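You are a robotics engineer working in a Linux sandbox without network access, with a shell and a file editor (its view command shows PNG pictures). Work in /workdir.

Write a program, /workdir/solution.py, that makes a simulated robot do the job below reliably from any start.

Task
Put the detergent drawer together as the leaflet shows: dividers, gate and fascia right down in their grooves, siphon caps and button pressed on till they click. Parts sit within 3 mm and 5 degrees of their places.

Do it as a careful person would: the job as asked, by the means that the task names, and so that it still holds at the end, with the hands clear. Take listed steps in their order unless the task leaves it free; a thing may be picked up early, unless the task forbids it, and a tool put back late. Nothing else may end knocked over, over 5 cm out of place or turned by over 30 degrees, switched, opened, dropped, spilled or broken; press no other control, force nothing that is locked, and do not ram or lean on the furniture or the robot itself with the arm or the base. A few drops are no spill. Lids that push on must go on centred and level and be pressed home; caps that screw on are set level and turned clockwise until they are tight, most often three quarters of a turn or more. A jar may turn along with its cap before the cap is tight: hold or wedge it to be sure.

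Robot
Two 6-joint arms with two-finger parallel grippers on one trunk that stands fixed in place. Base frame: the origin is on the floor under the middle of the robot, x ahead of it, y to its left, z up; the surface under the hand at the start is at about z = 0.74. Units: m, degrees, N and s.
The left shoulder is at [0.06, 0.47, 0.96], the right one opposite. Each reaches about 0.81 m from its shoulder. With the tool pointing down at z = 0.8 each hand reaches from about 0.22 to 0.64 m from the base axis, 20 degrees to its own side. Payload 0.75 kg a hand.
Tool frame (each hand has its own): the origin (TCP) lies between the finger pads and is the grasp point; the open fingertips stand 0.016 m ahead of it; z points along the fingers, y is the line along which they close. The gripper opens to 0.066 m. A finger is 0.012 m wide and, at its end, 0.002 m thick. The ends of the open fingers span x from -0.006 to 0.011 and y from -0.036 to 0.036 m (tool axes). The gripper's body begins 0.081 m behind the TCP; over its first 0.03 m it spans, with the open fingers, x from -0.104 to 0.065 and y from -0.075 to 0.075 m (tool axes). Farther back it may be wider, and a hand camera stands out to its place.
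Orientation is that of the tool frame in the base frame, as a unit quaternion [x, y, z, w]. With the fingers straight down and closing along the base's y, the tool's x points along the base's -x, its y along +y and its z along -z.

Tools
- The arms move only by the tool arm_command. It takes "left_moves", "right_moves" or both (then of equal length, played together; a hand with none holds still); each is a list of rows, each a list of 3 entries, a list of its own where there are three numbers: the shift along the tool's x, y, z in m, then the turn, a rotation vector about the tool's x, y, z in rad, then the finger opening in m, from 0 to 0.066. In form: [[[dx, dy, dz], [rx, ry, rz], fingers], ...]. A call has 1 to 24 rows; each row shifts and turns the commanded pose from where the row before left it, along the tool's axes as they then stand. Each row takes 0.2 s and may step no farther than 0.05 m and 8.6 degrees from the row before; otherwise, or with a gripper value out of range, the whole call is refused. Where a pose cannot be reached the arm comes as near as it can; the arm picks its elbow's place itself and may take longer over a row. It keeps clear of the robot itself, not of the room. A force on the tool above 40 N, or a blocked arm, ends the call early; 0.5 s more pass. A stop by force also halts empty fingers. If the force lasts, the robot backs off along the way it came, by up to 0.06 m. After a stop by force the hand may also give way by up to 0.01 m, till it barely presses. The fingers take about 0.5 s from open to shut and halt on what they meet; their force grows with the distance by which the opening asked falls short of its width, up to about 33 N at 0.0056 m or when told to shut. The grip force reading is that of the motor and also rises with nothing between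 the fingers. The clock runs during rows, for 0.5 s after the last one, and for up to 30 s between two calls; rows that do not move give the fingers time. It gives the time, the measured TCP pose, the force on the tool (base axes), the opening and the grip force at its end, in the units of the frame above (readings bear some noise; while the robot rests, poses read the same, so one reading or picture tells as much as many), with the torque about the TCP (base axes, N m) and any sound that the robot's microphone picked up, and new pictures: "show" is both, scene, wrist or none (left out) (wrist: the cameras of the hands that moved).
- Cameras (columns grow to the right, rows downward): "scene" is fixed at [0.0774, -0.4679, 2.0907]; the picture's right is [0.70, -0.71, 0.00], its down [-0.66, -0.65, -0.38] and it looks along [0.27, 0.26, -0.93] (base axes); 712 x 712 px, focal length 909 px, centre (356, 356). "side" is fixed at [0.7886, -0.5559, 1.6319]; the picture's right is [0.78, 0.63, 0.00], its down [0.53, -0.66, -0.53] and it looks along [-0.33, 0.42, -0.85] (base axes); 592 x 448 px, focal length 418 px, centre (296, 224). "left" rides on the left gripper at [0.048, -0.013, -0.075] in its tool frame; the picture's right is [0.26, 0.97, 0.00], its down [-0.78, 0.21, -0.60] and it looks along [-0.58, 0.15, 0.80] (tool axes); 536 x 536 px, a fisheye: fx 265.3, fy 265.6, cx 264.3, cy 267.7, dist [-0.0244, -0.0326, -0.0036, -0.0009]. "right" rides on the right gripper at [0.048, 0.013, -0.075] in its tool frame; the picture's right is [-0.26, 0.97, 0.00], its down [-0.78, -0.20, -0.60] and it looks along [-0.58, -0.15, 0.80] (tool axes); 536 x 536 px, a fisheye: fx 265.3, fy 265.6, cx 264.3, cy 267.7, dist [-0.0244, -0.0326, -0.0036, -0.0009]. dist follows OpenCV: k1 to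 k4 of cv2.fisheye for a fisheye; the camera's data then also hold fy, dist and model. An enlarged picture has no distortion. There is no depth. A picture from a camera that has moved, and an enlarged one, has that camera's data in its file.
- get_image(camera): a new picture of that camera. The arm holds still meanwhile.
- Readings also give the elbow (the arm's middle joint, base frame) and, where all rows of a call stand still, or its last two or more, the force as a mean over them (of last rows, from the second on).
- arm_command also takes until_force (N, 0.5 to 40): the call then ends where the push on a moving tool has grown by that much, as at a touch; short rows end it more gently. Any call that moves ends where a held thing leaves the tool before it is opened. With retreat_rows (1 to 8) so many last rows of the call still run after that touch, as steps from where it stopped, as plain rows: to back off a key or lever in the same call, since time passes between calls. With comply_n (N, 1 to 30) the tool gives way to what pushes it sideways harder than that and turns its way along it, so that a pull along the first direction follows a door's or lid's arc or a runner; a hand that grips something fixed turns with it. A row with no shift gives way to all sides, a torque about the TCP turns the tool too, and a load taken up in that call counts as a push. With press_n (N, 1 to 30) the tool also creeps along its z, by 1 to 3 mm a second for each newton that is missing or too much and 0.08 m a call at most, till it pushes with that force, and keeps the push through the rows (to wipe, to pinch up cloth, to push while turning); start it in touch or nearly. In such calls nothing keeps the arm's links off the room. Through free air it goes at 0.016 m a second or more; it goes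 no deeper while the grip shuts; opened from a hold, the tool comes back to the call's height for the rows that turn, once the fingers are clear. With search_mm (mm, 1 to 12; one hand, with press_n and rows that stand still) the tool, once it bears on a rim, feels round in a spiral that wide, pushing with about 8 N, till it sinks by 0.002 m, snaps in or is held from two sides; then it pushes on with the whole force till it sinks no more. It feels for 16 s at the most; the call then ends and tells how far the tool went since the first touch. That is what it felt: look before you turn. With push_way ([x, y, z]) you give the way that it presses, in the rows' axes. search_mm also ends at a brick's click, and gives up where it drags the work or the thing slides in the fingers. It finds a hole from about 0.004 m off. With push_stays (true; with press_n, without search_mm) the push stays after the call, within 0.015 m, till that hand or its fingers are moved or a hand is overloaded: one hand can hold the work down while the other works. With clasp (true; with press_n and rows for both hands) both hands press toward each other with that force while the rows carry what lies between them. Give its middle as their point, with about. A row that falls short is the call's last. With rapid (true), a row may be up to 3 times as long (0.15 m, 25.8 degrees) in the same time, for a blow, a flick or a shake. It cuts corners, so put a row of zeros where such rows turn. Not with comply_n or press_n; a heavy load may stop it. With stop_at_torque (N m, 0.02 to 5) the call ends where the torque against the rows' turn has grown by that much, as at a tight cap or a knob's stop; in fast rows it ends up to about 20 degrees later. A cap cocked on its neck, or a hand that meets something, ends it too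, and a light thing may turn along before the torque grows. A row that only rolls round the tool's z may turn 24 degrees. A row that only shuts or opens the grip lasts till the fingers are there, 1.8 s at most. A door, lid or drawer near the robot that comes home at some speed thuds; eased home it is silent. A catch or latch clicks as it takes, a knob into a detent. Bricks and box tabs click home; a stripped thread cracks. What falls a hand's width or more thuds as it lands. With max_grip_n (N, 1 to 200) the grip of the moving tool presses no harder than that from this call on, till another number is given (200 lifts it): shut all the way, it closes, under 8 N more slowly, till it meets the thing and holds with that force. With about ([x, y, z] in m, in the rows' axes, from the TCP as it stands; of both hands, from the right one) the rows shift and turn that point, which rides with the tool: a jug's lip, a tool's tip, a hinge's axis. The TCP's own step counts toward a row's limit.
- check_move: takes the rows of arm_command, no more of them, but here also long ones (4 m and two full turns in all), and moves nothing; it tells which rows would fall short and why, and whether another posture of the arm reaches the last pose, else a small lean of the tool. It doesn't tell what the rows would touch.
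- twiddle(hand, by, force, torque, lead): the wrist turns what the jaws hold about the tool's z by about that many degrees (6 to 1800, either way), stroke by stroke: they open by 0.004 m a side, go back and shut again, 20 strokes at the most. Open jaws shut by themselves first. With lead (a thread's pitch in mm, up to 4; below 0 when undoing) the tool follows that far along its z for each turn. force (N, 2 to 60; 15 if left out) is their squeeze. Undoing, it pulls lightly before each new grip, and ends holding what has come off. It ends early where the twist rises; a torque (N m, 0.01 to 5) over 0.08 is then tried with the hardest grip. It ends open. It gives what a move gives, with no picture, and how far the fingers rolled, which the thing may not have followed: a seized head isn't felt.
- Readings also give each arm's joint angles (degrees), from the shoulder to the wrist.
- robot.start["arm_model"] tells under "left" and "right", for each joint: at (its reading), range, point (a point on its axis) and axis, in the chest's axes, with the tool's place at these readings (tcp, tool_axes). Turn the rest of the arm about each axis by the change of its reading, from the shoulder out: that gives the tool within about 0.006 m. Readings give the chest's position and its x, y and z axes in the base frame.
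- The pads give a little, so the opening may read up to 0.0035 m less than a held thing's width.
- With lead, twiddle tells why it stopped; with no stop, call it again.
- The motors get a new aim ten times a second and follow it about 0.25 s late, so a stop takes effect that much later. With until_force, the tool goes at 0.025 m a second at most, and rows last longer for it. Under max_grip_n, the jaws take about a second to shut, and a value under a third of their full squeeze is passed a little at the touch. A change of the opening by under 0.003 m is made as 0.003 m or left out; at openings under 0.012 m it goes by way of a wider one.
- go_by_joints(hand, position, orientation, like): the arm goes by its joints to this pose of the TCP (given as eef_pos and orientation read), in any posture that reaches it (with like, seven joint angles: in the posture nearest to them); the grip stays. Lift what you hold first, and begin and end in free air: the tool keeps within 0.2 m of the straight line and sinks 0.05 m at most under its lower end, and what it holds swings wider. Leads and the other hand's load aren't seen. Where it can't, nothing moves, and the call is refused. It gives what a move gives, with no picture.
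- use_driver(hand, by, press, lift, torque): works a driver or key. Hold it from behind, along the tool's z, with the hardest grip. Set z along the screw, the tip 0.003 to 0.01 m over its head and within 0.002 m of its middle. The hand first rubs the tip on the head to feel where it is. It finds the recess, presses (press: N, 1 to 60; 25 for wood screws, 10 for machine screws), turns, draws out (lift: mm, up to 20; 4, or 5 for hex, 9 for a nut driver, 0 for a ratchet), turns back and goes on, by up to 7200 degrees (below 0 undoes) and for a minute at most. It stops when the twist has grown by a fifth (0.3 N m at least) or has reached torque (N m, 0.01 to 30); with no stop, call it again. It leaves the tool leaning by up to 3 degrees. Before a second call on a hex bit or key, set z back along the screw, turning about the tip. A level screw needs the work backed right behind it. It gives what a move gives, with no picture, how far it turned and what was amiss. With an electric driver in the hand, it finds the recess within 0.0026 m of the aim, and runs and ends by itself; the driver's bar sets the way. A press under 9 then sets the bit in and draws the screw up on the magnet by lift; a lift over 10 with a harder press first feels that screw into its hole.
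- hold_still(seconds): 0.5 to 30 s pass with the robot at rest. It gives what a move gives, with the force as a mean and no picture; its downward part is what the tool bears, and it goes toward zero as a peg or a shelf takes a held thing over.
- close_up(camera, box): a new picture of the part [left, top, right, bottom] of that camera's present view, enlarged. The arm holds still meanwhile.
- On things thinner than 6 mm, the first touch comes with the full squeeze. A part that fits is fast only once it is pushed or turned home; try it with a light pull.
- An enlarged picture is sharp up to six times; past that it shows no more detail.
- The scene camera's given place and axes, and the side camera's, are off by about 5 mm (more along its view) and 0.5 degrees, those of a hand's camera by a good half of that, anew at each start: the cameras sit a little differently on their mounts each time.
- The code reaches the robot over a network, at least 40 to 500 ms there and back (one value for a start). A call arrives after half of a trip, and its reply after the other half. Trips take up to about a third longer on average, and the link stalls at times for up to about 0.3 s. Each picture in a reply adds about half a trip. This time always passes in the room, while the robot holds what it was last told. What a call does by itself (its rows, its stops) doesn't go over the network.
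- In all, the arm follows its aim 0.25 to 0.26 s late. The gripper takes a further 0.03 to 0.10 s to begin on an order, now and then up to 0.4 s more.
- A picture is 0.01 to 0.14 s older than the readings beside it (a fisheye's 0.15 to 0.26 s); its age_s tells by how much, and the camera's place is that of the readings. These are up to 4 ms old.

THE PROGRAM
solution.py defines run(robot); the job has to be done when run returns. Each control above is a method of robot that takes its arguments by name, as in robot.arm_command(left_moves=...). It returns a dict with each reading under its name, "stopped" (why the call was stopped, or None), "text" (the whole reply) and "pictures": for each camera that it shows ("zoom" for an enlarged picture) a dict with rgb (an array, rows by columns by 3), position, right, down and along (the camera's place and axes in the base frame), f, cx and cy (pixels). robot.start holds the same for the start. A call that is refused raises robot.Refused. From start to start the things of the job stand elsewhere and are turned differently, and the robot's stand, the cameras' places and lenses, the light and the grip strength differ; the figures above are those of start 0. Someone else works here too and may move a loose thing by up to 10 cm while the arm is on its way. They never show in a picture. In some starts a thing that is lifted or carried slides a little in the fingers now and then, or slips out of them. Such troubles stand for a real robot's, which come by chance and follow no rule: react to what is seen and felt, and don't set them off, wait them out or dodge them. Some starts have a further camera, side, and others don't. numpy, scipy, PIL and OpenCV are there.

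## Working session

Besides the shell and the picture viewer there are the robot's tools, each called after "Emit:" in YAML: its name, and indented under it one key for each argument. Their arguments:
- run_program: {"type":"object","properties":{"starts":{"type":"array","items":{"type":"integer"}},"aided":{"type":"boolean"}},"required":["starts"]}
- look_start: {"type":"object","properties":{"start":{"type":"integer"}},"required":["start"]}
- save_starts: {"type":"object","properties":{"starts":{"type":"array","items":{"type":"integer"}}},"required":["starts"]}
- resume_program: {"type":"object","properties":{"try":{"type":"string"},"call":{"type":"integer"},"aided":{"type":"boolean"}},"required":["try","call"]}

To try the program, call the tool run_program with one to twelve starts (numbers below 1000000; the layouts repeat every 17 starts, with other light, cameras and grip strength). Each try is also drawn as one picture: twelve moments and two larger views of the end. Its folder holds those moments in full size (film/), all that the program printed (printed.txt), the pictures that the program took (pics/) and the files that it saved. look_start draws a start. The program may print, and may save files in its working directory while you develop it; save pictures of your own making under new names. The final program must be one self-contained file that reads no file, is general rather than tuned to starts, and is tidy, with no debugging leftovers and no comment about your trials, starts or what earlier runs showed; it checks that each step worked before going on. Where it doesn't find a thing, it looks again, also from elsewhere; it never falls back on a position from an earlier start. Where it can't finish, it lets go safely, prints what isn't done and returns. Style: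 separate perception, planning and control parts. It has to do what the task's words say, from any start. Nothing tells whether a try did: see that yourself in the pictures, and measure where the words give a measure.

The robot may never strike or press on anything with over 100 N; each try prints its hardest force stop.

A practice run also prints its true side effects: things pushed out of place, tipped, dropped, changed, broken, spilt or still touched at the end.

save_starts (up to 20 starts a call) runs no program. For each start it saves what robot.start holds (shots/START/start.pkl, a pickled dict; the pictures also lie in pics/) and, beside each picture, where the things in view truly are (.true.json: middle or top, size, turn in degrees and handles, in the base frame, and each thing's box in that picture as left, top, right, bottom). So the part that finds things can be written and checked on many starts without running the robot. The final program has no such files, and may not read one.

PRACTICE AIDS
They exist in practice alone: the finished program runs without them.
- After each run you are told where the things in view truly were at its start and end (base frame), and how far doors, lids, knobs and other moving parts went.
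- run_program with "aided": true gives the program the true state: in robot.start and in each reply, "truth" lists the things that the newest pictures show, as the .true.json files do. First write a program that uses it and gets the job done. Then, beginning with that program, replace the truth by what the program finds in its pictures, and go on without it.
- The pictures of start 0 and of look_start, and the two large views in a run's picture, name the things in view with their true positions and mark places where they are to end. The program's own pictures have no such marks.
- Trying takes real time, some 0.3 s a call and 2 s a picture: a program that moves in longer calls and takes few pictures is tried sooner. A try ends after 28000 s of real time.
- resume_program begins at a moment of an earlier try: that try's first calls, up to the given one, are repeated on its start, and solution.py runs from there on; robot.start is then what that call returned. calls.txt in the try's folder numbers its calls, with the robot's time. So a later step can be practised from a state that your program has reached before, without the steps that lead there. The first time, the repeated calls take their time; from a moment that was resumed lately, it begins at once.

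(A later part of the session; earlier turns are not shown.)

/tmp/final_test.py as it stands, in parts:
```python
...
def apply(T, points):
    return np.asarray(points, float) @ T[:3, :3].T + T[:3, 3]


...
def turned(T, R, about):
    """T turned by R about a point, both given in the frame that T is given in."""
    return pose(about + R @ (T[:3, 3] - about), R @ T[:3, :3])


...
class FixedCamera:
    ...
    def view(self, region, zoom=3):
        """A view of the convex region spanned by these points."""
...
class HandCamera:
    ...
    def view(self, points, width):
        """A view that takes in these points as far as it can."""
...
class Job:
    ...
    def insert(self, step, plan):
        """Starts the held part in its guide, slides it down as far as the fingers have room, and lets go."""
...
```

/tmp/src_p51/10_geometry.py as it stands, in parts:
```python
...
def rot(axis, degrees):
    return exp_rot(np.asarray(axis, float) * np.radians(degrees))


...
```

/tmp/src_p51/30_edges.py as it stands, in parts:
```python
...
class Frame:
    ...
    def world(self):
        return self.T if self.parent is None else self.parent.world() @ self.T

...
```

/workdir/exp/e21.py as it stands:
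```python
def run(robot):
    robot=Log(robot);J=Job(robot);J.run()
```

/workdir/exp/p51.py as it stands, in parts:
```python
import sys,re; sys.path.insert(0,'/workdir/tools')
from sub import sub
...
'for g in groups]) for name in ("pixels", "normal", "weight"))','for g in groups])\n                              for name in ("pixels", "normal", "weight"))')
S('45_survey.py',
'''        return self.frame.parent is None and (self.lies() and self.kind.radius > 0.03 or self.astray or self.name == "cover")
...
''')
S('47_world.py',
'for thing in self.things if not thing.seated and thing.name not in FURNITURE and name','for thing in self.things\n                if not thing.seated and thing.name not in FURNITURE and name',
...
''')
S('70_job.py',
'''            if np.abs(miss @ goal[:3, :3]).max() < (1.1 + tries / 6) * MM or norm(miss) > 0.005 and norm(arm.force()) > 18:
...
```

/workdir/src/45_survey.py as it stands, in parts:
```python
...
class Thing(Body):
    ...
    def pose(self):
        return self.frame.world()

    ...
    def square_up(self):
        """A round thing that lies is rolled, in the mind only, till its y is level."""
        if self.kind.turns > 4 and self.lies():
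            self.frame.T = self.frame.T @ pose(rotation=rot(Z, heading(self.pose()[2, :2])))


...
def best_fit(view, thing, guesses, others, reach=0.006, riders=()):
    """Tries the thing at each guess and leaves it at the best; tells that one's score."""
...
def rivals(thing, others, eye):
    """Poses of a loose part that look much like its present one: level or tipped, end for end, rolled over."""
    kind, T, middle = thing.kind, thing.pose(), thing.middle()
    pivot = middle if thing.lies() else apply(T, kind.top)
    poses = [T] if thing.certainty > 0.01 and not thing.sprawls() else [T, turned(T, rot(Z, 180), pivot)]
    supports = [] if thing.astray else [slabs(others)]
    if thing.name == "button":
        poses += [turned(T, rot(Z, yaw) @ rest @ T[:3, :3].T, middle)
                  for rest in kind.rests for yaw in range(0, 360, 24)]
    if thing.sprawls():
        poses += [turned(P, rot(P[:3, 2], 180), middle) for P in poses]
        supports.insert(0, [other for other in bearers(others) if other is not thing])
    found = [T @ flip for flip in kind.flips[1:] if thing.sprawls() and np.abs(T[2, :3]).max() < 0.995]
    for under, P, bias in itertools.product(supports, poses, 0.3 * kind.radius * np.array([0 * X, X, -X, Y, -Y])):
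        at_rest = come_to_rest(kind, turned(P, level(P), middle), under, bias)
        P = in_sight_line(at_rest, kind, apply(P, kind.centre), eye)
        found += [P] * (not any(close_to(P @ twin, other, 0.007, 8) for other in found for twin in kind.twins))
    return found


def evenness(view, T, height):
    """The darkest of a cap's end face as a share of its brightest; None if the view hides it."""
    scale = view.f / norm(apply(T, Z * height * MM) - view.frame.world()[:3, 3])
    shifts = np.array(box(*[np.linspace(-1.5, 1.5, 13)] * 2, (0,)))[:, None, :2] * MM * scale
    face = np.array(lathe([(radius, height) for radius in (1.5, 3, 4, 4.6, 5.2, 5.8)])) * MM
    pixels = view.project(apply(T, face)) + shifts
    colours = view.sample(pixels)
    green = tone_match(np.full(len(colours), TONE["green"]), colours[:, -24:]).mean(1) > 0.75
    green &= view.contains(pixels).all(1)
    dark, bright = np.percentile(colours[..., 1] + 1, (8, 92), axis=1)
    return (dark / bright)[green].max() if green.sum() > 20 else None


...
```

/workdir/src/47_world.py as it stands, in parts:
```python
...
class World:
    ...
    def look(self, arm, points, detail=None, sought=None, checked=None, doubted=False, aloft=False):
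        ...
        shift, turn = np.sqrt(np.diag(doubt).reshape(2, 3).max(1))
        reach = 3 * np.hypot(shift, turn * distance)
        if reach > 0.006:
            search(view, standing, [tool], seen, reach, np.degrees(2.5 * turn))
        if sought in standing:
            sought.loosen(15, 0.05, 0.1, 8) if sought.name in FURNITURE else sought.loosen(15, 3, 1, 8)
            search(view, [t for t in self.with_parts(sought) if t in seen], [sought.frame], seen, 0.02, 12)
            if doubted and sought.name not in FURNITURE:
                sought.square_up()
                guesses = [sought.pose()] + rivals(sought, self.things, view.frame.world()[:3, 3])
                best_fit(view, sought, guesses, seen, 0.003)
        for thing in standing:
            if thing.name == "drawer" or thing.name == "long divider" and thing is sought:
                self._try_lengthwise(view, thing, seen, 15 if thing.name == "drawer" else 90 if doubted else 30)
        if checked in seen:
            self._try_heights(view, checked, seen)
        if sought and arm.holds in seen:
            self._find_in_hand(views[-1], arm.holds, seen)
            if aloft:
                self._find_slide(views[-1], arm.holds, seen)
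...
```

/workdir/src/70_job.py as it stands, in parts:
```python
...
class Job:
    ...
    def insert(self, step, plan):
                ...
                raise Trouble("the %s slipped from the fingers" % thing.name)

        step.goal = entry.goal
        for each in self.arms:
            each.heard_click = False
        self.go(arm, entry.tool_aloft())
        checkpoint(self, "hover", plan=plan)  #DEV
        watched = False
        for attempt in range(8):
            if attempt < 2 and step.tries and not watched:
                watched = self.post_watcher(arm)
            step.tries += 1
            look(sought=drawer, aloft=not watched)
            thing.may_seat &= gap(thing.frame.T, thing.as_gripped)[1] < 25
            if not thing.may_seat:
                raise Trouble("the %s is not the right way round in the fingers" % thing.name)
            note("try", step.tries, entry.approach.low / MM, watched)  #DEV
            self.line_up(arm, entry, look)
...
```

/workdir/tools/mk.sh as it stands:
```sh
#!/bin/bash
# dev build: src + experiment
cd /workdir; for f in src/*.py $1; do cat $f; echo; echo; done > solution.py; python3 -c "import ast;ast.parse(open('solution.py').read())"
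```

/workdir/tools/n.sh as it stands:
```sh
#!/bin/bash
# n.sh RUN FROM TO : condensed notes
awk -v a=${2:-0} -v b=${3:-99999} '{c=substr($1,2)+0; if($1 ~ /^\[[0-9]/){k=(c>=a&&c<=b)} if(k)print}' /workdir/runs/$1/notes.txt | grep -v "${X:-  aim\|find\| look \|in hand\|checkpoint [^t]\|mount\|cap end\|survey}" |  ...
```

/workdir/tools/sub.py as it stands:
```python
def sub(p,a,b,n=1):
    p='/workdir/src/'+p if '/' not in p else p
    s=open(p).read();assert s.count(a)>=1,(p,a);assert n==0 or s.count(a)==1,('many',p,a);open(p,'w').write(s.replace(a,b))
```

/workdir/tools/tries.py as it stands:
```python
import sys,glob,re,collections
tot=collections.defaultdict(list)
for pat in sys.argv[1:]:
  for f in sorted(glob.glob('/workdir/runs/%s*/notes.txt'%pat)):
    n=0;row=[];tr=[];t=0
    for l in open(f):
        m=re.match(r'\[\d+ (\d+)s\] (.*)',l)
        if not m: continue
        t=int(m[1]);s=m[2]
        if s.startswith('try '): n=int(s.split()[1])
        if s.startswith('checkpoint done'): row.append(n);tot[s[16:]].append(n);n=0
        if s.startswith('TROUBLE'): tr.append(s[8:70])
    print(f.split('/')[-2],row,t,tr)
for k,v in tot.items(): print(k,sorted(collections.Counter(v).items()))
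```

```bash
cd /workdir; cat > /tmp/p59.py <<'E'
import sys;sys.path.insert(0,'/workdir/tools')
from sub import sub
sub('45_survey.py','''        poses += [turned(T, rot(Z, yaw) @ rest @ T[:3, :3].T, middle)
''','''        poses += [turned(T, rot(Z, 180), apply(T, kind.top - 0.007 * Z))]
        poses += [turned(T, rot(Z, yaw) @ rest @ T[:3, :3].T, middle)
''')
sub('45_survey.py','''def evenness(view, T, height):''','''def reconsider(view, thing, others):
    """Moves a loose part to the best of its rivals; a button that glare has washed out only for a good reason."""
    thing.square_up()
    guesses = [thing.pose()] + rivals(thing, others, view.frame.world()[:3, 3])
    score, T = best_fit(view, thing, guesses, others, 0.003), thing.pose()
    if thing.name == "button" and score < 0.42 and best_fit(view, thing, guesses[:1], others, 0.003) < 0.7 * score:
        thing.frame.T = T


def evenness(view, T, height):''')
sub('47_world.py','''                sought.square_up()
                guesses = [sought.pose()] + rivals(sought, self.things, view.frame.world()[:3, 3])
                best_fit(view, sought, guesses, seen, 0.003)
''','''                reconsider(view, sought, self.things)
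''')
E
python3 /tmp/p59.py; grep -n "def fit" -A40 src/30_edges.py | head -70; grep -n "def lay_out" -A22 src/30_edges.py
```

```text
373:def fit(views, targets, frames, others=(), reach=0.004, finest=0.0011):
374-    """Moves the frames till the targets' edges lie on those of the views, coarse to fine."""
375-    reaches = [reach]
376-    while reaches[-1] > finest:
377-        reaches.append(reaches[-1] / 2.5)
378-    for r in reaches:
379-        groups = lay_out(views, targets, others, 7 if r == reaches[-1] else 11, r)
380-        information = settle(groups, frames, (0.5, 0.5, 0.4, 0.3, 0.25, 0.2, 0.15, 0.15))
381-    return Fit(groups, frames, information)
382-
383-
384-class Fit:
385-    """The outcome of a fit."""
386-
387-    def __init__(self, groups, frames, information):
388-        self.groups, self.frames = groups, frames
389-        self.covariance = np.linalg.inv(information)
390-
391-    def _tally(self, body, chosen):
392-        rows = [(g.weight * chosen(g), g.support(1.2 * g.pitch)) for g in self.groups if g.body is body]
393-        return sum(weight.sum() for weight, _ in rows), sum(weight @ support for weight, support in rows)
394-
395-    def amount(self, body):
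396-        return self._tally(body, lambda edges: 1)[0]
397-
398-    def score(self, body, chosen=lambda edges: 1):
399-        """The share of the body's expected edges, or of some chosen ones, that the pictures bear out."""
400-        amount, met = self._tally(body, chosen)
401-        return met / (amount + 3)
402-
403-    def merit(self, body, chosen=lambda edges: 1):
404-        """Edges borne out less edges missed: for choosing between rival poses."""
405-        amount, met = self._tally(body, chosen)
406-        return met - 0.22 * (amount + 3)
407-
408-    def spread(self, frame):
409-        k = 6 * self.frames.index(frame)
410-        return np.sqrt(np.diag(self.covariance)[k:k + 6]) / MM_DEG
270:def lay_out(views, targets, others, spacing, reach):
271-    """Edges of all targets in all views; reach is in metres at the target."""
272-    result = []
273-    for view, body in itertools.product(views, targets):
274-        distance = norm(body.middle() - view.frame.world()[:3, 3])
275-        pixels = float(np.clip(reach * view.f / distance, 4, 110))
276-        edges = Edges(view, body, dict.fromkeys([*targets, *others]), spacing, pixels)
277-        if len(edges.points):
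278-            edges.reach = pixels
279-            result.append(edges)
280-    return result
281-
282-
283-def improve(groups, frames, pulls):
284-    """One Gauss-Newton step of the frames; pulls holds each group's misses and their weights."""
285-    size = 6 * len(frames)
286-    information, gradient = np.zeros((size, size)), np.zeros(size)
287-    for edges, (miss, weight) in zip(groups, pulls):
288-        J = np.hstack([edges.jacobian(frame) for frame in frames])
289-        information += (J * weight[:, None]).T @ J
290-        gradient += J.T @ (weight * miss)
291-    for k, frame in enumerate(frames):
292-        block = slice(6 * k, 6 * k + 6)
```

```bash
cd /workdir; cat > /tmp/p60.py <<'E'
import sys;sys.path.insert(0,'/workdir/tools')
from sub import sub
sub('45_survey.py','''def reconsider(view, thing, others):
    """Moves a loose part to the best of its rivals; a button that glare has washed out only for a good reason."""
    thing.square_up()
    guesses = [thing.pose()] + rivals(thing, others, view.frame.world()[:3, 3])
    score, T = best_fit(view, thing, guesses, others, 0.003), thing.pose()
    if thing.name == "button" and score < 0.42 and best_fit(view, thing, guesses[:1], others, 0.003) < 0.7 * score:
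        thing.frame.T = T
''','''def reconsider(view, thing, guesses, others):
    """Moves a loose part to a guess that fits better; a button that glare washes out, only if it fits much better."""
    before = thing.pose()
    score, T = best_fit(view, thing, [before] + guesses, others, 0.003), thing.pose()
    if thing.name == "button" and score < 0.42 and best_fit(view, thing, [before], others, 0.003) < 0.7 * score:
        thing.frame.T = T
''')
sub('47_world.py','''                reconsider(view, sought, self.things)
''','''                sought.square_up()
                reconsider(view, sought, rivals(sought, self.things, view.frame.world()[:3, 3]), seen)
''')
sub('70_job.py','''        for attempt in range(8):
            if attempt < 2 and step.tries and not watched:''','''        for attempt in range(4 if thing.name == "cap" and thing.certainty < 0.5 else 8):
            if attempt < 2 and step.tries and not watched:''')
E
python3 /tmp/p60.py; export OMP_NUM_THREADS=1 OPENBLAS_NUM_THREADS=1; python3 exp/ld2.py 065_start183 362 432 2>&1 | grep -v "find\|survey\|aim" | tail -12 | cut -c1-200; grep -n "def tell_ends" -A20 src/45_survey.py
```

```text
[397 0s] take button right -1.08 lean 7.0 [-11.04   0.    24.28] 0.022 0.013000000000000001
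[402 0s] look 103 [-1.13  0.48 -0.59  1.04  1.11  0.42] sipho:0.58 butto:0.61
[404 0s] look 104 [ 0.02 -0.16 -0.44  0.35  0.33  0.07] sipho:0.67 butto:0.63
[409 0s] gripped [-0.58 -1.49  0.77] 0.0209
[412 0s]   in hand [0. 0. 0. 0. 0. 0.]
[412 0s] look 105 [ 0.09  0.49 -1.82  0.32  0.07  0.2 ] sipho:0.40 butto:0.58
[412 0s] set down at [ 0.44 -0.26  0.76] [-1.  0.  0.]
[415 0s]   in hand [0. 0. 0. 0. 0. 0.]
[415 0s] look 106 [-0.26 -0.67  0.53 -0.54 -0.41 -0.07] sipho:0.35 butto:0.48
[421 0s] look 107 [ 0.02 -0.34  0.19 -0.12 -0.16  0.05] sipho:0.42 butto:0.51
[421 0s] next button -2.8 -2.8 best -2.8
stop at 424 close_up
463:def tell_ends(view, cap, outcome):
464-    """Weighs which end of a loose cap is the open one, if the view shows the face of either."""
465-    T, eye = cap.pose(), view.frame.world()[:3, 3]
466-    holed, whole = (0.58, 0.82) if cap.lies() else (0.25, 0.55)
467-    evidence = 0.0
468-    for height, outward in ((0, -1), (40, 1)):
469-        sight = eye - apply(T, Z * height * MM)
470-        facing = outward * unit(sight) @ T[:3, 2]
471-        weight = ramp(facing, 0.3, 0.5) * ramp(facing * view.f / norm(sight) * MM, 0, 2) ** 2
472-        outlined = outcome.score(cap, lambda edges: edges.outline * (np.abs(edges.points[:, 2] - height * MM) < 0.002)
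473-                                 * (norm(edges.points[:, :2], axis=1) > 0.006))
474-        ratio = evenness(view, T, height) if weight > 0.5 * cap.certainty and outlined > 0.3 else None
475-        if ratio is not None:
476-            evidence += outward * (2 * ramp(ratio, holed, whole) - 1) * weight
477-            note("cap end", height, round(ratio, 2), round(facing, 2), round(outlined, 2), round(weight, 2), round(cap.certainty + evidence, 2))  #DEV
478-    cap.weigh_reversal(evidence, END_FOR_END)
479-
480-
481-def tell_faces(view, fascia, others):
482-    """Weighs which face of an upright fascia is its front; from above only the channels on its back show that."""
483-    T, outcomes = fascia.frame.T, []
```

```bash
cd /workdir
cp -r src /tmp/src_p60; tools/mk.sh exp/e21.py
```

```text
(no output)
```

Emit:
run_program:
  starts: [173,186,203,201,188,189,191,192]

```text
start 173: the program ran to its end; ended at 1032 s after 542 calls; force stops 0; side effects: none; picture: runs/066_start173/film.png
truly, at the start (base frame, m): detergent drawer middle [0.459, -0.142, 0.764], turned 178.0 degrees; long divider middle [0.556, -0.439, 0.771], turned -91.0 degrees; short divider middle [0.535, 0.117, 0.771], turned -90.0 degrees; short divider middle [0.535, 0.052, 0.771], turned -90.0 degrees; liquid gate middle [0.425, 0.084, 0.776], turned -90.0 degrees; softener cover middle [0.476, -0.437, 0.759], turned -91.0 degrees; drawer fascia middle [0.556, 0.274, 0.775], turned 97.0 degrees; siphon cap middle [0.356, -0.342, 0.757], turned -94.0 degrees; siphon cap middle [0.366, -0.424, 0.757], turned -126.0 degrees; release button middle [0.445, -0.557, 0.757], turned -63.0 degrees; divider board middle [0.485, 0.122, 0.75], turned -90.0 degrees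; siphon board middle [0.471, -0.437, 0.751], turned -91.0 degrees; drawer leaflet middle [0.734, -0.198, 0.873], turned -90.0 degrees
truly, at the end (base frame, m): detergent drawer middle [0.466, -0.092, 0.764], turned -3.0 degrees; long divider middle [0.466, -0.092, 0.766], turned -3.0 degrees; short divider middle [0.431, -0.062, 0.766], turned 178.0 degrees; short divider middle [0.505, -0.065, 0.766], turned 178.0 degrees; liquid gate middle [0.454, -0.12, 0.771], turned 177.0 degrees; softener cover middle [0.506, -0.065, 0.792], turned -3.0 degrees; drawer fascia middle [0.348, -0.087, 0.775], turned -3.0 degrees; siphon cap middle [0.468, -0.064, 0.766], turned -116.0 degrees; siphon cap middle [0.542, -0.067, 0.766], turned -22.0 degrees; release button middle [0.563, -0.124, 0.785], turned -3.0 degrees
The drawer is put together.

start 186: the program ran to its end; ended at 979 s after 535 calls; force stops 0; side effects: none; picture: runs/066_start186/film.png
truly, at the start (base frame, m): detergent drawer middle [0.448, -0.152, 0.764], turned 139.0 degrees; long divider middle [0.52, -0.438, 0.771], turned -90.0 degrees; short divider middle [0.504, 0.108, 0.771], turned -94.0 degrees; short divider middle [0.499, 0.044, 0.771], turned -94.0 degrees; liquid gate middle [0.392, 0.084, 0.776], turned -94.0 degrees; softener cover middle [0.44, -0.438, 0.759], turned -90.0 degrees; drawer fascia middle [0.457, 0.213, 0.784], turned 96.0 degrees; siphon cap middle [0.303, -0.318, 0.748], turned -167.0 degrees; siphon cap middle [0.335, -0.431, 0.757], turned 164.0 degrees; release button middle [0.339, -0.551, 0.757], turned 83.0 degrees; divider board middle [0.455, 0.117, 0.75], turned -94.0 degrees; siphon board middle [0.435, -0.438, 0.751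], turned -90.0 degrees; drawer leaflet middle [0.716, -0.246, 0.873], turned -84.0 degrees
truly, at the end (base frame, m): detergent drawer middle [0.373, -0.143, 0.764], turned -97.0 degrees; long divider middle [0.373, -0.143, 0.766], turned -96.0 degrees; short divider middle [0.405, -0.11, 0.766], turned 84.0 degrees; short divider middle [0.396, -0.184, 0.766], turned 84.0 degrees; liquid gate middle [0.346, -0.13, 0.771], turned 83.0 degrees; softener cover middle [0.396, -0.184, 0.792], turned -97.0 degrees; drawer fascia middle [0.386, -0.026, 0.775], turned -97.0 degrees; siphon cap middle [0.4, -0.147, 0.766], turned 139.0 degrees; siphon cap middle [0.392, -0.221, 0.766], turned -43.0 degrees; release button middle [0.334, -0.238, 0.785], turned -97.0 degrees
The drawer is put together.

start 203: the program ran to its end; ended at 1339 s after 600 calls; force stops 0; side effects: none; picture: runs/066_start203/film.png
truly, at the start (base frame, m): detergent drawer middle [0.448, -0.152, 0.764], turned 139.0 degrees; long divider middle [0.52, -0.438, 0.771], turned -90.0 degrees; short divider middle [0.504, 0.108, 0.771], turned -94.0 degrees; short divider middle [0.499, 0.044, 0.771], turned -94.0 degrees; liquid gate middle [0.392, 0.084, 0.776], turned -94.0 degrees; softener cover middle [0.44, -0.438, 0.759], turned -90.0 degrees; drawer fascia middle [0.457, 0.213, 0.784], turned 96.0 degrees; siphon cap middle [0.303, -0.318, 0.748], turned -167.0 degrees; siphon cap middle [0.335, -0.431, 0.757], turned 164.0 degrees; release button middle [0.339, -0.551, 0.757], turned 83.0 degrees; divider board middle [0.455, 0.117, 0.75], turned -94.0 degrees; siphon board middle [0.435, -0.438, 0.751], turned -90.0 degrees
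truly, at the end (base frame, m): detergent drawer middle [0.364, -0.147, 0.764], turned -89.0 degrees; long divider middle [0.364, -0.148, 0.766], turned -89.0 degrees; short divider middle [0.392, -0.111, 0.766], turned 91.0 degrees; short divider middle [0.393, -0.185, 0.766], turned 91.0 degrees; liquid gate middle [0.336, -0.138, 0.771], turned 90.0 degrees; softener cover middle [0.393, -0.185, 0.792], turned 91.0 degrees; drawer fascia middle [0.363, -0.029, 0.775], turned -89.0 degrees; siphon cap middle [0.392, -0.148, 0.766], turned 153.0 degrees; siphon cap middle [0.393, -0.222, 0.766], turned -178.0 degrees; release button middle [0.337, -0.247, 0.785], turned -89.0 degrees
the right arm does not reach so far
The drawer is put together.

start 201: the program ran to its end; ended at 1187 s after 586 calls; force stops 0; side effects: none; picture: runs/066_start201/film.png
truly, at the start (base frame, m): detergent drawer middle [0.561, -0.126, 0.764], turned -165.0 degrees; long divider middle [0.629, -0.443, 0.771], turned -94.0 degrees; short divider middle [0.591, 0.116, 0.771], turned -92.0 degrees; short divider middle [0.589, 0.051, 0.771], turned -92.0 degrees; liquid gate middle [0.48, 0.087, 0.776], turned -92.0 degrees; softener cover middle [0.549, -0.437, 0.759], turned -94.0 degrees; drawer fascia middle [0.566, 0.291, 0.754], turned 67.0 degrees; siphon cap middle [0.41, -0.364, 0.748], turned 176.0 degrees; siphon cap middle [0.474, -0.431, 0.769], turned -94.0 degrees; release button middle [0.518, -0.584, 0.748], turned -16.0 degrees; divider board middle [0.541, 0.122, 0.75], turned -92.0 degrees; siphon board middle [0.544, -0.437, 0.751], turned -94.0 degrees
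truly, at the end (base frame, m): detergent drawer middle [0.517, -0.119, 0.764], turned -5.0 degrees; long divider middle [0.517, -0.119, 0.766], turned -5.0 degrees; short divider middle [0.484, -0.087, 0.766], turned 174.0 degrees; short divider middle [0.558, -0.094, 0.766], turned 174.0 degrees; liquid gate middle [0.505, -0.146, 0.771], turned -5.0 degrees; softener cover middle [0.557, -0.094, 0.792], turned -5.0 degrees; drawer fascia middle [0.4, -0.108, 0.775], turned -5.0 degrees; siphon cap middle [0.595, -0.098, 0.766], turned 149.0 degrees; siphon cap middle [0.521, -0.091, 0.766], turned 110.0 degrees; release button middle [0.613, -0.156, 0.785], turned -5.0 degrees
the fascia is not where it was
The drawer is put together.

start 188: the program ran to its end; ended at 986 s after 531 calls; force stops 0; side effects: none; picture: runs/066_start188/film.png
truly, at the start (base frame, m): detergent drawer middle [0.469, -0.045, 0.764], turned 58.0 degrees; long divider middle [0.574, -0.352, 0.771], turned -99.0 degrees; short divider middle [0.55, 0.217, 0.771], turned -88.0 degrees; short divider middle [0.553, 0.152, 0.771], turned -88.0 degrees; liquid gate middle [0.442, 0.18, 0.776], turned -88.0 degrees; softener cover middle [0.495, -0.339, 0.759], turned -99.0 degrees; drawer fascia middle [0.498, 0.283, 0.784], turned -88.0 degrees; siphon cap middle [0.372, -0.262, 0.754], turned 176.0 degrees; siphon cap middle [0.386, -0.297, 0.757], turned 26.0 degrees; release button middle [0.355, -0.371, 0.754], turned -66.0 degrees; divider board middle [0.5, 0.22, 0.75], turned -88.0 degrees
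truly, at the end (base frame, m): detergent drawer middle [0.424, -0.045, 0.764], turned -92.0 degrees; long divider middle [0.424, -0.045, 0.766], turned -92.0 degrees; short divider middle [0.452, -0.084, 0.766], turned -91.0 degrees; short divider middle [0.454, -0.01, 0.766], turned 89.0 degrees; liquid gate middle [0.396, -0.034, 0.771], turned -92.0 degrees; softener cover middle [0.452, -0.084, 0.792], turned -92.0 degrees; drawer fascia middle [0.428, 0.073, 0.775], turned -92.0 degrees; siphon cap middle [0.45, -0.121, 0.766], turned 26.0 degrees; siphon cap middle [0.452, -0.047, 0.766], turned -19.0 degrees; release button middle [0.394, -0.143, 0.785], turned -92.0 degrees
The drawer is put together.

start 189: the program ran to its end; ended at 1000 s after 543 calls; force stops 0; side effects: none; picture: runs/066_start189/film.png
truly, at the start (base frame, m): detergent drawer middle [0.501, -0.12, 0.764], turned -17.0 degrees; long divider middle [0.59, -0.431, 0.771], turned -93.0 degrees; short divider middle [0.519, 0.165, 0.771], turned -95.0 degrees; short divider middle [0.513, 0.1, 0.771], turned -95.0 degrees; liquid gate middle [0.406, 0.142, 0.776], turned -95.0 degrees; softener cover middle [0.528, -0.368, 0.759], turned -92.0 degrees; drawer fascia middle [0.511, 0.263, 0.784], turned -96.0 degrees; siphon cap middle [0.389, -0.355, 0.757], turned -49.0 degrees; siphon cap middle [0.303, -0.442, 0.748], turned 12.0 degrees; release button middle [0.401, -0.491, 0.757], turned -175.0 degrees; divider board middle [0.47, 0.175, 0.75], turned -95.0 degrees; siphon board middle [0.505, -0.428, 0.751], turned -93.0 degrees
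truly, at the end (base frame, m): detergent drawer middle [0.495, -0.086, 0.764], turned -26.0 degrees; long divider middle [0.495, -0.086, 0.766], turned -26.0 degrees; short divider middle [0.475, -0.044, 0.766], turned -26.0 degrees; short divider middle [0.541, -0.077, 0.766], turned -26.0 degrees; liquid gate middle [0.473, -0.107, 0.771], turned 154.0 degrees; softener cover middle [0.541, -0.077, 0.792], turned -26.0 degrees; drawer fascia middle [0.389, -0.033, 0.775], turned -26.0 degrees; siphon cap middle [0.508, -0.061, 0.766], turned 77.0 degrees; siphon cap middle [0.574, -0.094, 0.766], turned 158.0 degrees; release button middle [0.571, -0.155, 0.785], turned -26.0 degrees
the cap is not where it was
The drawer is put together.

start 191: the program ran to its end; ended at 1002 s after 469 calls; force stops 0; side effects: none; picture: runs/066_start191/film.png
truly, at the start (base frame, m): detergent drawer middle [0.476, -0.039, 0.764], turned -138.0 degrees; long divider middle [0.491, -0.379, 0.771], turned -85.0 degrees; short divider middle [0.48, 0.217, 0.771], turned -92.0 degrees; short divider middle [0.478, 0.152, 0.771], turned -92.0 degrees; liquid gate middle [0.369, 0.187, 0.776], turned -92.0 degrees; softener cover middle [0.415, -0.382, 0.759], turned -102.0 degrees; drawer fascia middle [0.454, 0.334, 0.784], turned 98.0 degrees; siphon cap middle [0.357, -0.227, 0.757], turned -162.0 degrees; siphon cap middle [0.313, -0.299, 0.757], turned -99.0 degrees; release button middle [0.329, -0.45, 0.757], turned 147.0 degrees; divider board middle [0.43, 0.223, 0.75], turned -92.0 degrees; siphon board middle [0.418, -0.33, 0.751], turned -86.0 degrees; drawer leaflet middle [0.721, -0.141, 0.873], turned -89.0 degrees
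truly, at the end (base frame, m): detergent drawer middle [0.402, -0.033, 0.764], turned -97.0 degrees; long divider middle [0.402, -0.033, 0.766], turned -97.0 degrees; short divider middle [0.425, -0.074, 0.766], turned 83.0 degrees; short divider middle [0.434, -0.001, 0.766], turned -97.0 degrees; liquid gate middle [0.376, -0.019, 0.771], turned -98.0 degrees; softener cover middle [0.425, -0.075, 0.792], turned 83.0 degrees; drawer fascia middle [0.417, 0.084, 0.775], turned -97.0 degrees; siphon cap middle [0.42, -0.111, 0.766], turned -8.0 degrees; siphon cap middle [0.43, -0.037, 0.766], turned -22.0 degrees; release button middle [0.362, -0.127, 0.785], turned -97.0 degrees
The drawer is put together.

start 192: the program ran to its end; ended at 1300 s after 552 calls; force stops 0; side effects: none; picture: runs/066_start192/film.png
truly, at the start (base frame, m): detergent drawer middle [0.503, -0.089, 0.764], turned -156.0 degrees; long divider middle [0.603, -0.345, 0.771], turned -77.0 degrees; short divider middle [0.591, 0.164, 0.771], turned -84.0 degrees; short divider middle [0.598, 0.099, 0.771], turned -84.0 degrees; liquid gate middle [0.485, 0.119, 0.776], turned -84.0 degrees; softener cover middle [0.555, -0.44, 0.759], turned 91.0 degrees; drawer fascia middle [0.467, 0.327, 0.749], turned -99.0 degrees; siphon cap middle [0.401, -0.344, 0.757], turned 22.0 degrees; siphon cap middle [0.431, -0.419, 0.757], turned 25.0 degrees; release button middle [0.478, -0.517, 0.748], turned 4.0 degrees; divider board middle [0.541, 0.163, 0.75], turned -84.0 degrees; siphon board middle [0.52, -0.363, 0.751], turned -77.0 degrees
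truly, at the end (base frame, m): detergent drawer middle [0.45, -0.114, 0.764], turned -96.0 degrees; long divider middle [0.45, -0.114, 0.766], turned -96.0 degrees; short divider middle [0.482, -0.081, 0.766], turned -96.0 degrees; short divider middle [0.474, -0.155, 0.766], turned -96.0 degrees; liquid gate middle [0.423, -0.101, 0.771], turned -96.0 degrees; softener cover middle [0.474, -0.155, 0.792], turned 84.0 degrees; drawer fascia middle [0.463, 0.003, 0.775], turned -96.0 degrees; siphon cap middle [0.478, -0.118, 0.766], turned -27.0 degrees; siphon cap middle [0.469, -0.191, 0.766], turned -15.0 degrees; release button middle [0.411, -0.209, 0.785], turned -96.0 degrees
The drawer is put together.
```

```bash
cd /workdir; python3 tools/tries.py 066 | cut -c1-200; for r in 203 201 189; do c=$(grep TROUBLE runs/066_start$r/notes.txt | head -1 | cut -d' ' -f1 | tr -d '['); echo "== $r $c"; X="find\|mount\|survey\|cap end\|faces\|checkpoint [^t]\|hangs\|in hand" W=150 tools/n.sh 066_start$r $((c-14)) $((c+20)); done
```

```text
066_start173 [1, 1, 1, 1, 1, 1, 1, 1, 1] 1030 []
066_start186 [1, 1, 1, 1, 1, 2, 1, 1, 1] 977 []
066_start188 [1, 1, 1, 1, 2, 1, 1, 1, 1] 983 []
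066_start189 [1, 1, 1, 1, 1, 1, 1, 1, 2] 998 ['the cap is not where it was']
066_start191 [1, 1, 1, 1, 1, 1, 1, 1, 1] 997 []
066_start192 [1, 1, 1, 1, 1, 1, 1, 1, 1] 1294 []
066_start201 [1, 1, 1, 1, 1, 1, 1, 1, 1] 1185 ['the fascia is not where it was']
066_start203 [1, 1, 1, 1, 1, 1, 1, 2, 1] 1333 ['the right arm does not reach so far']
long divider [(1, 8)]
short divider [(1, 16)]
gate [(1, 8)]
cap [(1, 14), (2, 2)]
cover [(1, 8)]
button [(1, 7), (2, 1)]
fascia [(1, 7), (2, 1)]
== 203 303
[289 659s] look 75 [ 0.07 0.14 -0.41 0.02 0.03 -0.01] sipho:0.70 cover:0.52 cap:0.72 butto:0.67
[292 663s] look 76 [-0.06 0.22 1.07 0.17 -0.07 0.05] sipho:0.77 cover:0.62 cap:0.59 butto:0.53
[295 668s] look 77 [-0.08 2.17 1.82 0.84 -0.3 0.04] sipho:0.69 cover:0.81
[298 672s] look 78 [ 0.26 -0.52 -1.02 -0.36 0.24 0. ] sipho:0.84 cover:0.80
[298 672s] take cap right -3.03 lean 1.0 [11. -0. 31.8] 0.016 0.013
[303 685s] look 79 [ 1.26 0.3 -0.57 -0.52 -1.36 -0.02] sipho:0.67 cover:0.91 cap:0.68
[303 685s] TROUBLE the right arm does not reach so far
[303 685s] checkpoint trouble
[315 697s] next cap -13.9 -14.1 best -13.3
[318 729s] look 80 [ 0.81 -0.41 0.63 0.13 0.09 0.06] sipho:0.76 cover:0.63 cap:0.70 butto:0.48
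[319 729s] look 81 [ 0.05 0.49 -0.35 0.11 0.05 -0.03] sipho:0.72 cover:0.58 cap:0.71 butto:0.62
[322 733s] look 82 [ 0.06 -0.08 0.65 -0.01 -0.21 0.07] sipho:0.78 cover:0.63 cap:0.73
[322 733s] take cap right -3.06 lean 1.0 [11. -0. 26.2] 0.016 0.013
== 201 469
[455 899s] SOUND ['heard: snap']
[455 899s] pressed 16 0.0 [ 3.08 3.47 -8. ] [-2.76 -3.36 16.24] proud -0.0
[459 904s] look 119 [ 0.36 -0.41 -0.2 -0.04 -0.05 0.11] drawe:0.79 divid:0.42 cover:0.72 gate:0.69 butto:0.54 long :0.33
[459 904s] off seat button 0.54 [0.27 0.07 0.76] 0.783
[459 904s] next fascia None -inf best -inf
[465 930s] look 120 [-2.95 1.5 1.03 -0.17 -0.83 -0.1 ] drawe:0.76 divid:0.82 fasci:0.30
[465 930s] next fascia None -inf best -inf
[469 946s] look 121 [ 1.59 -0.36 -0.04 -0.02 0.23 0.2 ] drawe:0.57 sipho:0.55 divid:0.81 cover:0.47 fasci:0.10 long :0.52
[469 946s] TROUBLE the fascia is not where it was
[469 946s] checkpoint trouble
[478 956s] next fascia None -inf best -inf
[482 981s] look 122 [-0.99 0.45 0.55 -0.07 -0.25 -0.09] divid:0.65 fasci:0.87
[482 981s] take fascia left -4.2 lean 38.0 [ 15.03 -62.7 37.99] 0.008 0.013
[485 986s] look 123 [-1.47 0.76 0.89 0.57 1.02 0.31] divid:0.54 fasci:0.86
[486 988s] aim [ 0.07 -0.42 -0.08 -0.12 0.3 -0.11] [-5.7 -0.3 2.2]
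[487 988s] look 124 [ 0.8 -1.09 1.29 -1.62 -0.41 -0.22] divid:0.62 fasci:0.81
[488 991s] aim [ 0.28 -0.08 0.38 -0.09 0.14 -0.14] [-5.5 0.7 2.3]
[489 992s] gripped [ 0.9 0.52 -0.5 ] 0.007
== 189 292
[278 525s] look 71 [-0.03 -0.38 -0.07 -0.08 -0.08 -0.02] drawe:0.59 divid:0.77 gate:0.43 cap:0.34 long :0.41 short:0.62
[278 525s] off seat cap 0.34 [-0.03 -0.12 0.95] 0.987
[278 525s] next cap -3.5 -3.5 best -3.5
[281 535s] look 72 [ 0.49 0.56 -1.3 0. 0.05 -0.08] sipho:0.76 cover:0.69 cap:0.65 butto:0.49
[282 535s] look 73 [-0.06 0.11 0.38 0.2 -0.03 0.12] sipho:0.84 cap:0.70
[285 539s] look 74 [ 1.92 0.01 0.1 -0.08 -0.04 0.05] sipho:0.65 cap:0.65 butto:0.51
[288 541s] look 75 [ 0.39 -0.54 -1.59 -0.38 -0.2 -0.4 ] sipho:0.66 cap:0.62 butto:0.49
[288 541s] take cap right -3.76 lean 28.0 [ 8.13 0. 36.92] 0.016 0.013
[292 548s] look 76 [ 0.17 0.4 -0.11 -0.06 0.02 -0.01] sipho:0.79 cap:0.02
[292 548s] TROUBLE the cap is not where it was
[292 548s] checkpoint trouble
[302 555s] next cap -3.3 -3.3 best -3.3
[305 571s] look 77 [-0.47 -0.66 0.24 0.06 0.09 0.18] sipho:0.54 cover:0.78 cap:0.64 butto:0.46
[306 571s] look 78 [ 0.66 -0.19 -0.21 -0.15 0.11 -0.26] sipho:0.52 cap:0.71
[309 575s] look 79 [-0.43 1.59 -1.88 0.3 -0.4 0.22] sipho:0.74 cover:0.74 cap:0.68 butto:0.55
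[309 575s] take cap right -3.31 lean 37.0 [ 7.02 0. 37.92] 0.016 0.013
```

Emit:
run_program:
  starts: [193,194,195,196,197,198,199,200]

```text
start 193: the program ran to its end; ended at 969 s after 508 calls; force stops 0; side effects: none; picture: runs/067_start193/film.png
truly, at the start (base frame, m): detergent drawer middle [0.455, -0.014, 0.764], turned -157.0 degrees; long divider middle [0.521, -0.377, 0.771], turned 84.0 degrees; short divider middle [0.533, 0.214, 0.771], turned -90.0 degrees; short divider middle [0.533, 0.149, 0.771], turned -90.0 degrees; liquid gate middle [0.423, 0.181, 0.776], turned -90.0 degrees; softener cover middle [0.472, -0.316, 0.759], turned -100.0 degrees; drawer fascia middle [0.508, 0.247, 0.784], turned 95.0 degrees; siphon cap middle [0.376, -0.264, 0.757], turned -16.0 degrees; siphon cap middle [0.4, -0.333, 0.757], turned -97.0 degrees; release button middle [0.382, -0.404, 0.757], turned -134.0 degrees; divider board middle [0.483, 0.219, 0.75], turned -90.0 degrees; siphon board middle [0.467, -0.315, 0.751], turned -100.0 degrees
truly, at the end (base frame, m): detergent drawer middle [0.475, -0.062, 0.764], turned -45.0 degrees; long divider middle [0.475, -0.062, 0.766], turned -45.0 degrees; short divider middle [0.522, -0.069, 0.766], turned -45.0 degrees; short divider middle [0.47, -0.017, 0.766], turned -45.0 degrees; liquid gate middle [0.448, -0.075, 0.771], turned 135.0 degrees; softener cover middle [0.522, -0.069, 0.792], turned 135.0 degrees; drawer fascia middle [0.391, 0.021, 0.775], turned -45.0 degrees; siphon cap middle [0.495, -0.043, 0.766], turned -2.0 degrees; siphon cap middle [0.548, -0.095, 0.766], turned 51.0 degrees; release button middle [0.525, -0.152, 0.785], turned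 -45.0 degrees
the cover is not where it was
The drawer is put together.

start 194: the program ran to its end; ended at 1073 s after 489 calls; force stops 0; side effects: none; picture: runs/067_start194/film.png
truly, at the start (base frame, m): detergent drawer middle [0.451, -0.022, 0.764], turned 8.0 degrees; long divider middle [0.583, -0.301, 0.771], turned -86.0 degrees; short divider middle [0.516, 0.27, 0.771], turned -78.0 degrees; short divider middle [0.529, 0.206, 0.771], turned -78.0 degrees; liquid gate middle [0.415, 0.215, 0.776], turned -78.0 degrees; softener cover middle [0.513, -0.195, 0.759], turned 88.0 degrees; drawer fascia middle [0.453, 0.326, 0.784], turned -78.0 degrees; siphon cap middle [0.366, -0.212, 0.755], turned -173.0 degrees; siphon cap middle [0.403, -0.278, 0.757], turned 19.0 degrees; release button middle [0.407, -0.35, 0.757], turned 91.0 degrees; divider board middle [0.466, 0.264, 0.75], turned -78.0 degrees; siphon board middle [0.498, -0.307, 0.751], turned -86.0 degrees
truly, at the end (base frame, m): detergent drawer middle [0.463, -0.039, 0.764], turned -72.0 degrees; long divider middle [0.463, -0.039, 0.766], turned -72.0 degrees; short divider middle [0.501, -0.067, 0.766], turned 108.0 degrees; short divider middle [0.478, 0.004, 0.766], turned 108.0 degrees; liquid gate middle [0.433, -0.038, 0.771], turned -72.0 degrees; softener cover middle [0.5, -0.066, 0.792], turned -72.0 degrees; drawer fascia middle [0.427, 0.073, 0.775], turned -72.0 degrees; siphon cap middle [0.512, -0.102, 0.766], turned 41.0 degrees; siphon cap middle [0.489, -0.032, 0.766], turned 61.0 degrees; release button middle [0.466, -0.142, 0.785], turned -72.0 degrees
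The drawer is put together.

start 195: the program ran to its end; ended at 1048 s after 545 calls; force stops 0; side effects: none; picture: runs/067_start195/film.png
truly, at the start (base frame, m): detergent drawer middle [0.449, -0.004, 0.764], turned -99.0 degrees; long divider middle [0.477, -0.29, 0.771], turned -88.0 degrees; short divider middle [0.42, 0.249, 0.771], turned -89.0 degrees; short divider middle [0.421, 0.184, 0.771], turned -89.0 degrees; liquid gate middle [0.31, 0.215, 0.776], turned -89.0 degrees; softener cover middle [0.393, -0.221, 0.759], turned 90.0 degrees; drawer fascia middle [0.369, 0.316, 0.784], turned -89.0 degrees; siphon cap middle [0.295, -0.18, 0.757], turned -47.0 degrees; siphon cap middle [0.296, -0.282, 0.757], turned 143.0 degrees; release button middle [0.404, -0.403, 0.757], turned -68.0 degrees; divider board middle [0.37, 0.254, 0.75], turned -89.0 degrees; siphon board middle [0.392, -0.293, 0.751], turned -88.0 degrees; yellow t-shirt middle [0.625, 0.514, 0.775], its own corners (two of the hem, then the upper outer ends) [[0.63, 0.594, 0.742], [0.648, 0.518, 0.741], [0.527, 0.497, 0.741], [0.698, 0.574, 0.743]], the middle of its top edge [0.572, 0.422, 0.742], 17% lying open; drawer leaflet middle [0.679, 0.007, 0.873], turned -92.0 degrees
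truly, at the end (base frame, m): detergent drawer middle [0.338, 0.006, 0.764], turned -90.0 degrees; long divider middle [0.338, 0.006, 0.766], turned -90.0 degrees; short divider middle [0.366, -0.032, 0.766], turned 90.0 degrees; short divider middle [0.366, 0.042, 0.766], turned -90.0 degrees; liquid gate middle [0.31, 0.016, 0.771], turned -90.0 degrees; softener cover middle [0.366, -0.031, 0.792], turned -90.0 degrees; drawer fascia middle [0.337, 0.124, 0.775], turned -90.0 degrees; siphon cap middle [0.366, 0.005, 0.766], turned -88.0 degrees; siphon cap middle [0.366, -0.069, 0.766], turned 63.0 degrees; release button middle [0.31, -0.093, 0.785], turned -90.0 degrees
the short divider is not where it was
the cap is not where it was
The drawer is put together.

start 196: the program ran to its end; ended at 1749 s after 792 calls; force stops 0; side effects: none; picture: runs/067_start196/film.png
truly, at the start (base frame, m): detergent drawer middle [0.43, -0.045, 0.764], turned 8.0 degrees; long divider middle [0.508, -0.288, 0.771], turned -78.0 degrees; short divider middle [0.498, 0.25, 0.771], turned -94.0 degrees; short divider middle [0.494, 0.185, 0.771], turned -94.0 degrees; liquid gate middle [0.386, 0.224, 0.776], turned -94.0 degrees; softener cover middle [0.43, -0.305, 0.759], turned -78.0 degrees; drawer fascia middle [0.419, 0.356, 0.784], turned 152.0 degrees; siphon cap middle [0.33, -0.282, 0.757], turned 70.0 degrees; siphon cap middle [0.299, -0.351, 0.753], turned -148.0 degrees; release button middle [0.334, -0.401, 0.757], turned 134.0 degrees; siphon board middle [0.425, -0.306, 0.751], turned -78.0 degrees; divider board middle [0.449, 0.258, 0.75], turned -94.0 degrees; drawer leaflet middle [0.705, 0.06, 0.873], turned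 -90.0 degrees
truly, at the end (base frame, m): detergent drawer middle [0.37, -0.034, 0.764], turned -90.0 degrees; long divider middle [0.37, -0.035, 0.766], turned -90.0 degrees; short divider middle [0.398, 0.002, 0.766], turned 91.0 degrees; short divider middle [0.398, -0.073, 0.766], turned 91.0 degrees; liquid gate middle [0.341, -0.025, 0.771], turned 90.0 degrees; softener cover middle [0.398, -0.073, 0.792], turned -90.0 degrees; drawer fascia middle [0.37, 0.083, 0.775], turned -90.0 degrees; siphon cap middle [0.398, -0.109, 0.766], turned -139.0 degrees; siphon cap middle [0.398, -0.035, 0.766], turned -167.0 degrees; release button middle [0.342, -0.134, 0.785], turned -90.0 degrees
there is no way to get the short divider to its place
there is no way to get the short divider to its place
there is no way to get the short divider to its place
there is no way to get the short divider to its place
the button does not enter its guide
The drawer is put together.

start 197: the program ran to its end; ended at 950 s after 481 calls; force stops 0; side effects: none; picture: runs/067_start197/film.png
truly, at the start (base frame, m): detergent drawer middle [0.51, 0.023, 0.764], turned -89.0 degrees; long divider middle [0.557, -0.276, 0.771], turned -102.0 degrees; short divider middle [0.539, 0.27, 0.771], turned -90.0 degrees; short divider middle [0.539, 0.205, 0.771], turned -90.0 degrees; liquid gate middle [0.429, 0.238, 0.776], turned -90.0 degrees; softener cover middle [0.478, -0.259, 0.759], turned -102.0 degrees; drawer fascia middle [0.49, 0.338, 0.784], turned -90.0 degrees; siphon cap middle [0.399, -0.202, 0.757], turned 140.0 degrees; siphon cap middle [0.404, -0.243, 0.769], turned -102.0 degrees; release button middle [0.357, -0.31, 0.757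], turned -87.0 degrees; divider board middle [0.489, 0.275, 0.75], turned -90.0 degrees; yellow t-shirt middle [0.725, 0.514, 0.775], its own corners (two of the hem, then the upper outer ends) [[0.73, 0.594, 0.742], [0.748, 0.518, 0.741], [0.627, 0.497, 0.741], [0.798, 0.574, 0.743]], the middle of its top edge [0.672, 0.422, 0.742], 17% lying open; siphon board middle [0.473, -0.258, 0.751], turned -102.0 degrees
truly, at the end (base frame, m): detergent drawer middle [0.393, 0.014, 0.764], turned -90.0 degrees; long divider middle [0.393, 0.014, 0.766], turned -90.0 degrees; short divider middle [0.421, 0.05, 0.766], turned 91.0 degrees; short divider middle [0.422, -0.024, 0.766], turned -89.0 degrees; liquid gate middle [0.365, 0.024, 0.771], turned -90.0 degrees; softener cover middle [0.422, -0.024, 0.792], turned -90.0 degrees; drawer fascia middle [0.393, 0.132, 0.775], turned -90.0 degrees; siphon cap middle [0.422, -0.061, 0.766], turned -99.0 degrees; siphon cap middle [0.421, 0.013, 0.766], turned 0.0 degrees; release button middle [0.366, -0.085, 0.785], turned -90.0 degrees
The drawer is put together.

start 198: the program ran to its end; ended at 917 s after 504 calls; force stops 0; side effects: none; picture: runs/067_start198/film.png
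truly, at the start (base frame, m): detergent drawer middle [0.471, -0.011, 0.764], turned 179.0 degrees; long divider middle [0.592, -0.314, 0.771], turned -90.0 degrees; short divider middle [0.519, 0.193, 0.771], turned -99.0 degrees; short divider middle [0.509, 0.129, 0.771], turned -99.0 degrees; liquid gate middle [0.405, 0.179, 0.776], turned -99.0 degrees; softener cover middle [0.523, -0.445, 0.759], turned 89.0 degrees; drawer fascia middle [0.481, 0.268, 0.784], turned -99.0 degrees; siphon cap middle [0.423, -0.225, 0.757], turned -19.0 degrees; siphon cap middle [0.368, -0.289, 0.757], turned -37.0 degrees; release button middle [0.369, -0.415, 0.757], turned -147.0 degrees; divider board middle [0.471, 0.206, 0.75], turned -99.0 degrees; siphon board middle [0.485, -0.338, 0.751], turned -90.0 degrees
truly, at the end (base frame, m): detergent drawer middle [0.485, -0.084, 0.764], turned -49.0 degrees; long divider middle [0.485, -0.084, 0.766], turned -49.0 degrees; short divider middle [0.531, -0.094, 0.766], turned 131.0 degrees; short divider middle [0.482, -0.038, 0.766], turned 131.0 degrees; liquid gate middle [0.457, -0.095, 0.771], turned -49.0 degrees; softener cover middle [0.53, -0.094, 0.792], turned -49.0 degrees; drawer fascia middle [0.407, 0.005, 0.775], turned -49.0 degrees; siphon cap middle [0.555, -0.122, 0.766], turned 62.0 degrees; siphon cap middle [0.506, -0.066, 0.766], turned 86.0 degrees; release button middle [0.529, -0.177, 0.785], turned -49.0 degrees
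The drawer is put together.

start 199: the program ran to its end; ended at 960 s after 514 calls; force stops 0; side effects: none; picture: runs/067_start199/film.png
truly, at the start (base frame, m): detergent drawer middle [0.432, -0.045, 0.764], turned -161.0 degrees; long divider middle [0.51, -0.375, 0.771], turned -97.0 degrees; short divider middle [0.455, 0.22, 0.771], turned -96.0 degrees; short divider middle [0.447, 0.155, 0.771], turned -96.0 degrees; liquid gate middle [0.342, 0.199, 0.776], turned -96.0 degrees; softener cover middle [0.431, -0.366, 0.759], turned -97.0 degrees; drawer fascia middle [0.412, 0.292, 0.784], turned -96.0 degrees; siphon cap middle [0.393, -0.259, 0.757], turned -11.0 degrees; siphon cap middle [0.311, -0.288, 0.756], turned 157.0 degrees; release button middle [0.346, -0.475, 0.757], turned -44.0 degrees; divider board middle [0.405, 0.23, 0.75], turned -96.0 degrees; siphon board middle [0.426, -0.365, 0.751], turned -97.0 degrees; drawer leaflet middle [0.716, -0.056, 0.873], turned -84.0 degrees
truly, at the end (base frame, m): detergent drawer middle [0.382, -0.032, 0.764], turned -102.0 degrees; long divider middle [0.382, -0.033, 0.766], turned -102.0 degrees; short divider middle [0.402, -0.076, 0.766], turned 78.0 degrees; short divider middle [0.418, -0.003, 0.766], turned 78.0 degrees; liquid gate middle [0.357, -0.017, 0.771], turned -103.0 degrees; softener cover middle [0.402, -0.076, 0.792], turned 78.0 degrees; drawer fascia middle [0.408, 0.083, 0.775], turned -102.0 degrees; siphon cap middle [0.409, -0.039, 0.766], turned -24.0 degrees; siphon cap middle [0.393, -0.112, 0.766], turned -18.0 degrees; release button middle [0.333, -0.123, 0.785], turned -102.0 degrees
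The drawer is put together.

start 200: the program ran to its end; ended at 2447 s after 1168 calls; force stops 0; side effects: none; picture: runs/067_start200/film.png
truly, at the start (base frame, m): detergent drawer middle [0.432, -0.08, 0.764], turned 166.0 degrees; long divider middle [0.524, -0.315, 0.771], turned -91.0 degrees; short divider middle [0.444, 0.247, 0.771], turned -93.0 degrees; short divider middle [0.44, 0.182, 0.771], turned -93.0 degrees; liquid gate middle [0.332, 0.22, 0.776], turned -93.0 degrees; softener cover middle [0.444, -0.314, 0.759], turned -91.0 degrees; drawer fascia middle [0.398, 0.317, 0.784], turned -93.0 degrees; siphon cap middle [0.31, -0.241, 0.754], turned -161.0 degrees; siphon cap middle [0.37, -0.288, 0.757], turned -69.0 degrees; release button middle [0.367, -0.459, 0.748], turned 130.0 degrees; siphon board middle [0.439, -0.313, 0.751], turned -91.0 degrees; divider board middle [0.394, 0.255, 0.75], turned -93.0 degrees; drawer leaflet middle [0.732, 0.031, 0.873], turned -80.0 degrees
truly, at the end (base frame, m): detergent drawer middle [0.403, -0.045, 0.764], turned -74.0 degrees; long divider middle [0.403, -0.045, 0.766], turned -74.0 degrees; short divider middle [0.42, -0.003, 0.766], turned -74.0 degrees; short divider middle [0.441, -0.074, 0.766], turned -74.0 degrees; liquid gate middle [0.373, -0.043, 0.771], turned -74.0 degrees; softener cover middle [0.44, -0.075, 0.792], turned -74.0 degrees; drawer fascia middle [0.398, 0.317, 0.784], turned -93.0 degrees; siphon cap middle [0.451, -0.11, 0.766], turned -81.0 degrees; siphon cap middle [0.43, -0.038, 0.766], turned 6.0 degrees; release button middle [0.439, -0.299, 0.757], turned 134.0 degrees
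the cap does not enter its guide
the button is not where it was
the fingers missed the button
the fingers missed the button
the fingers missed the button
the fingers do not get to the button
the fingers missed the button
the button is not where it was
the fingers missed the button
the fingers missed the button
Not done: button, fascia
```

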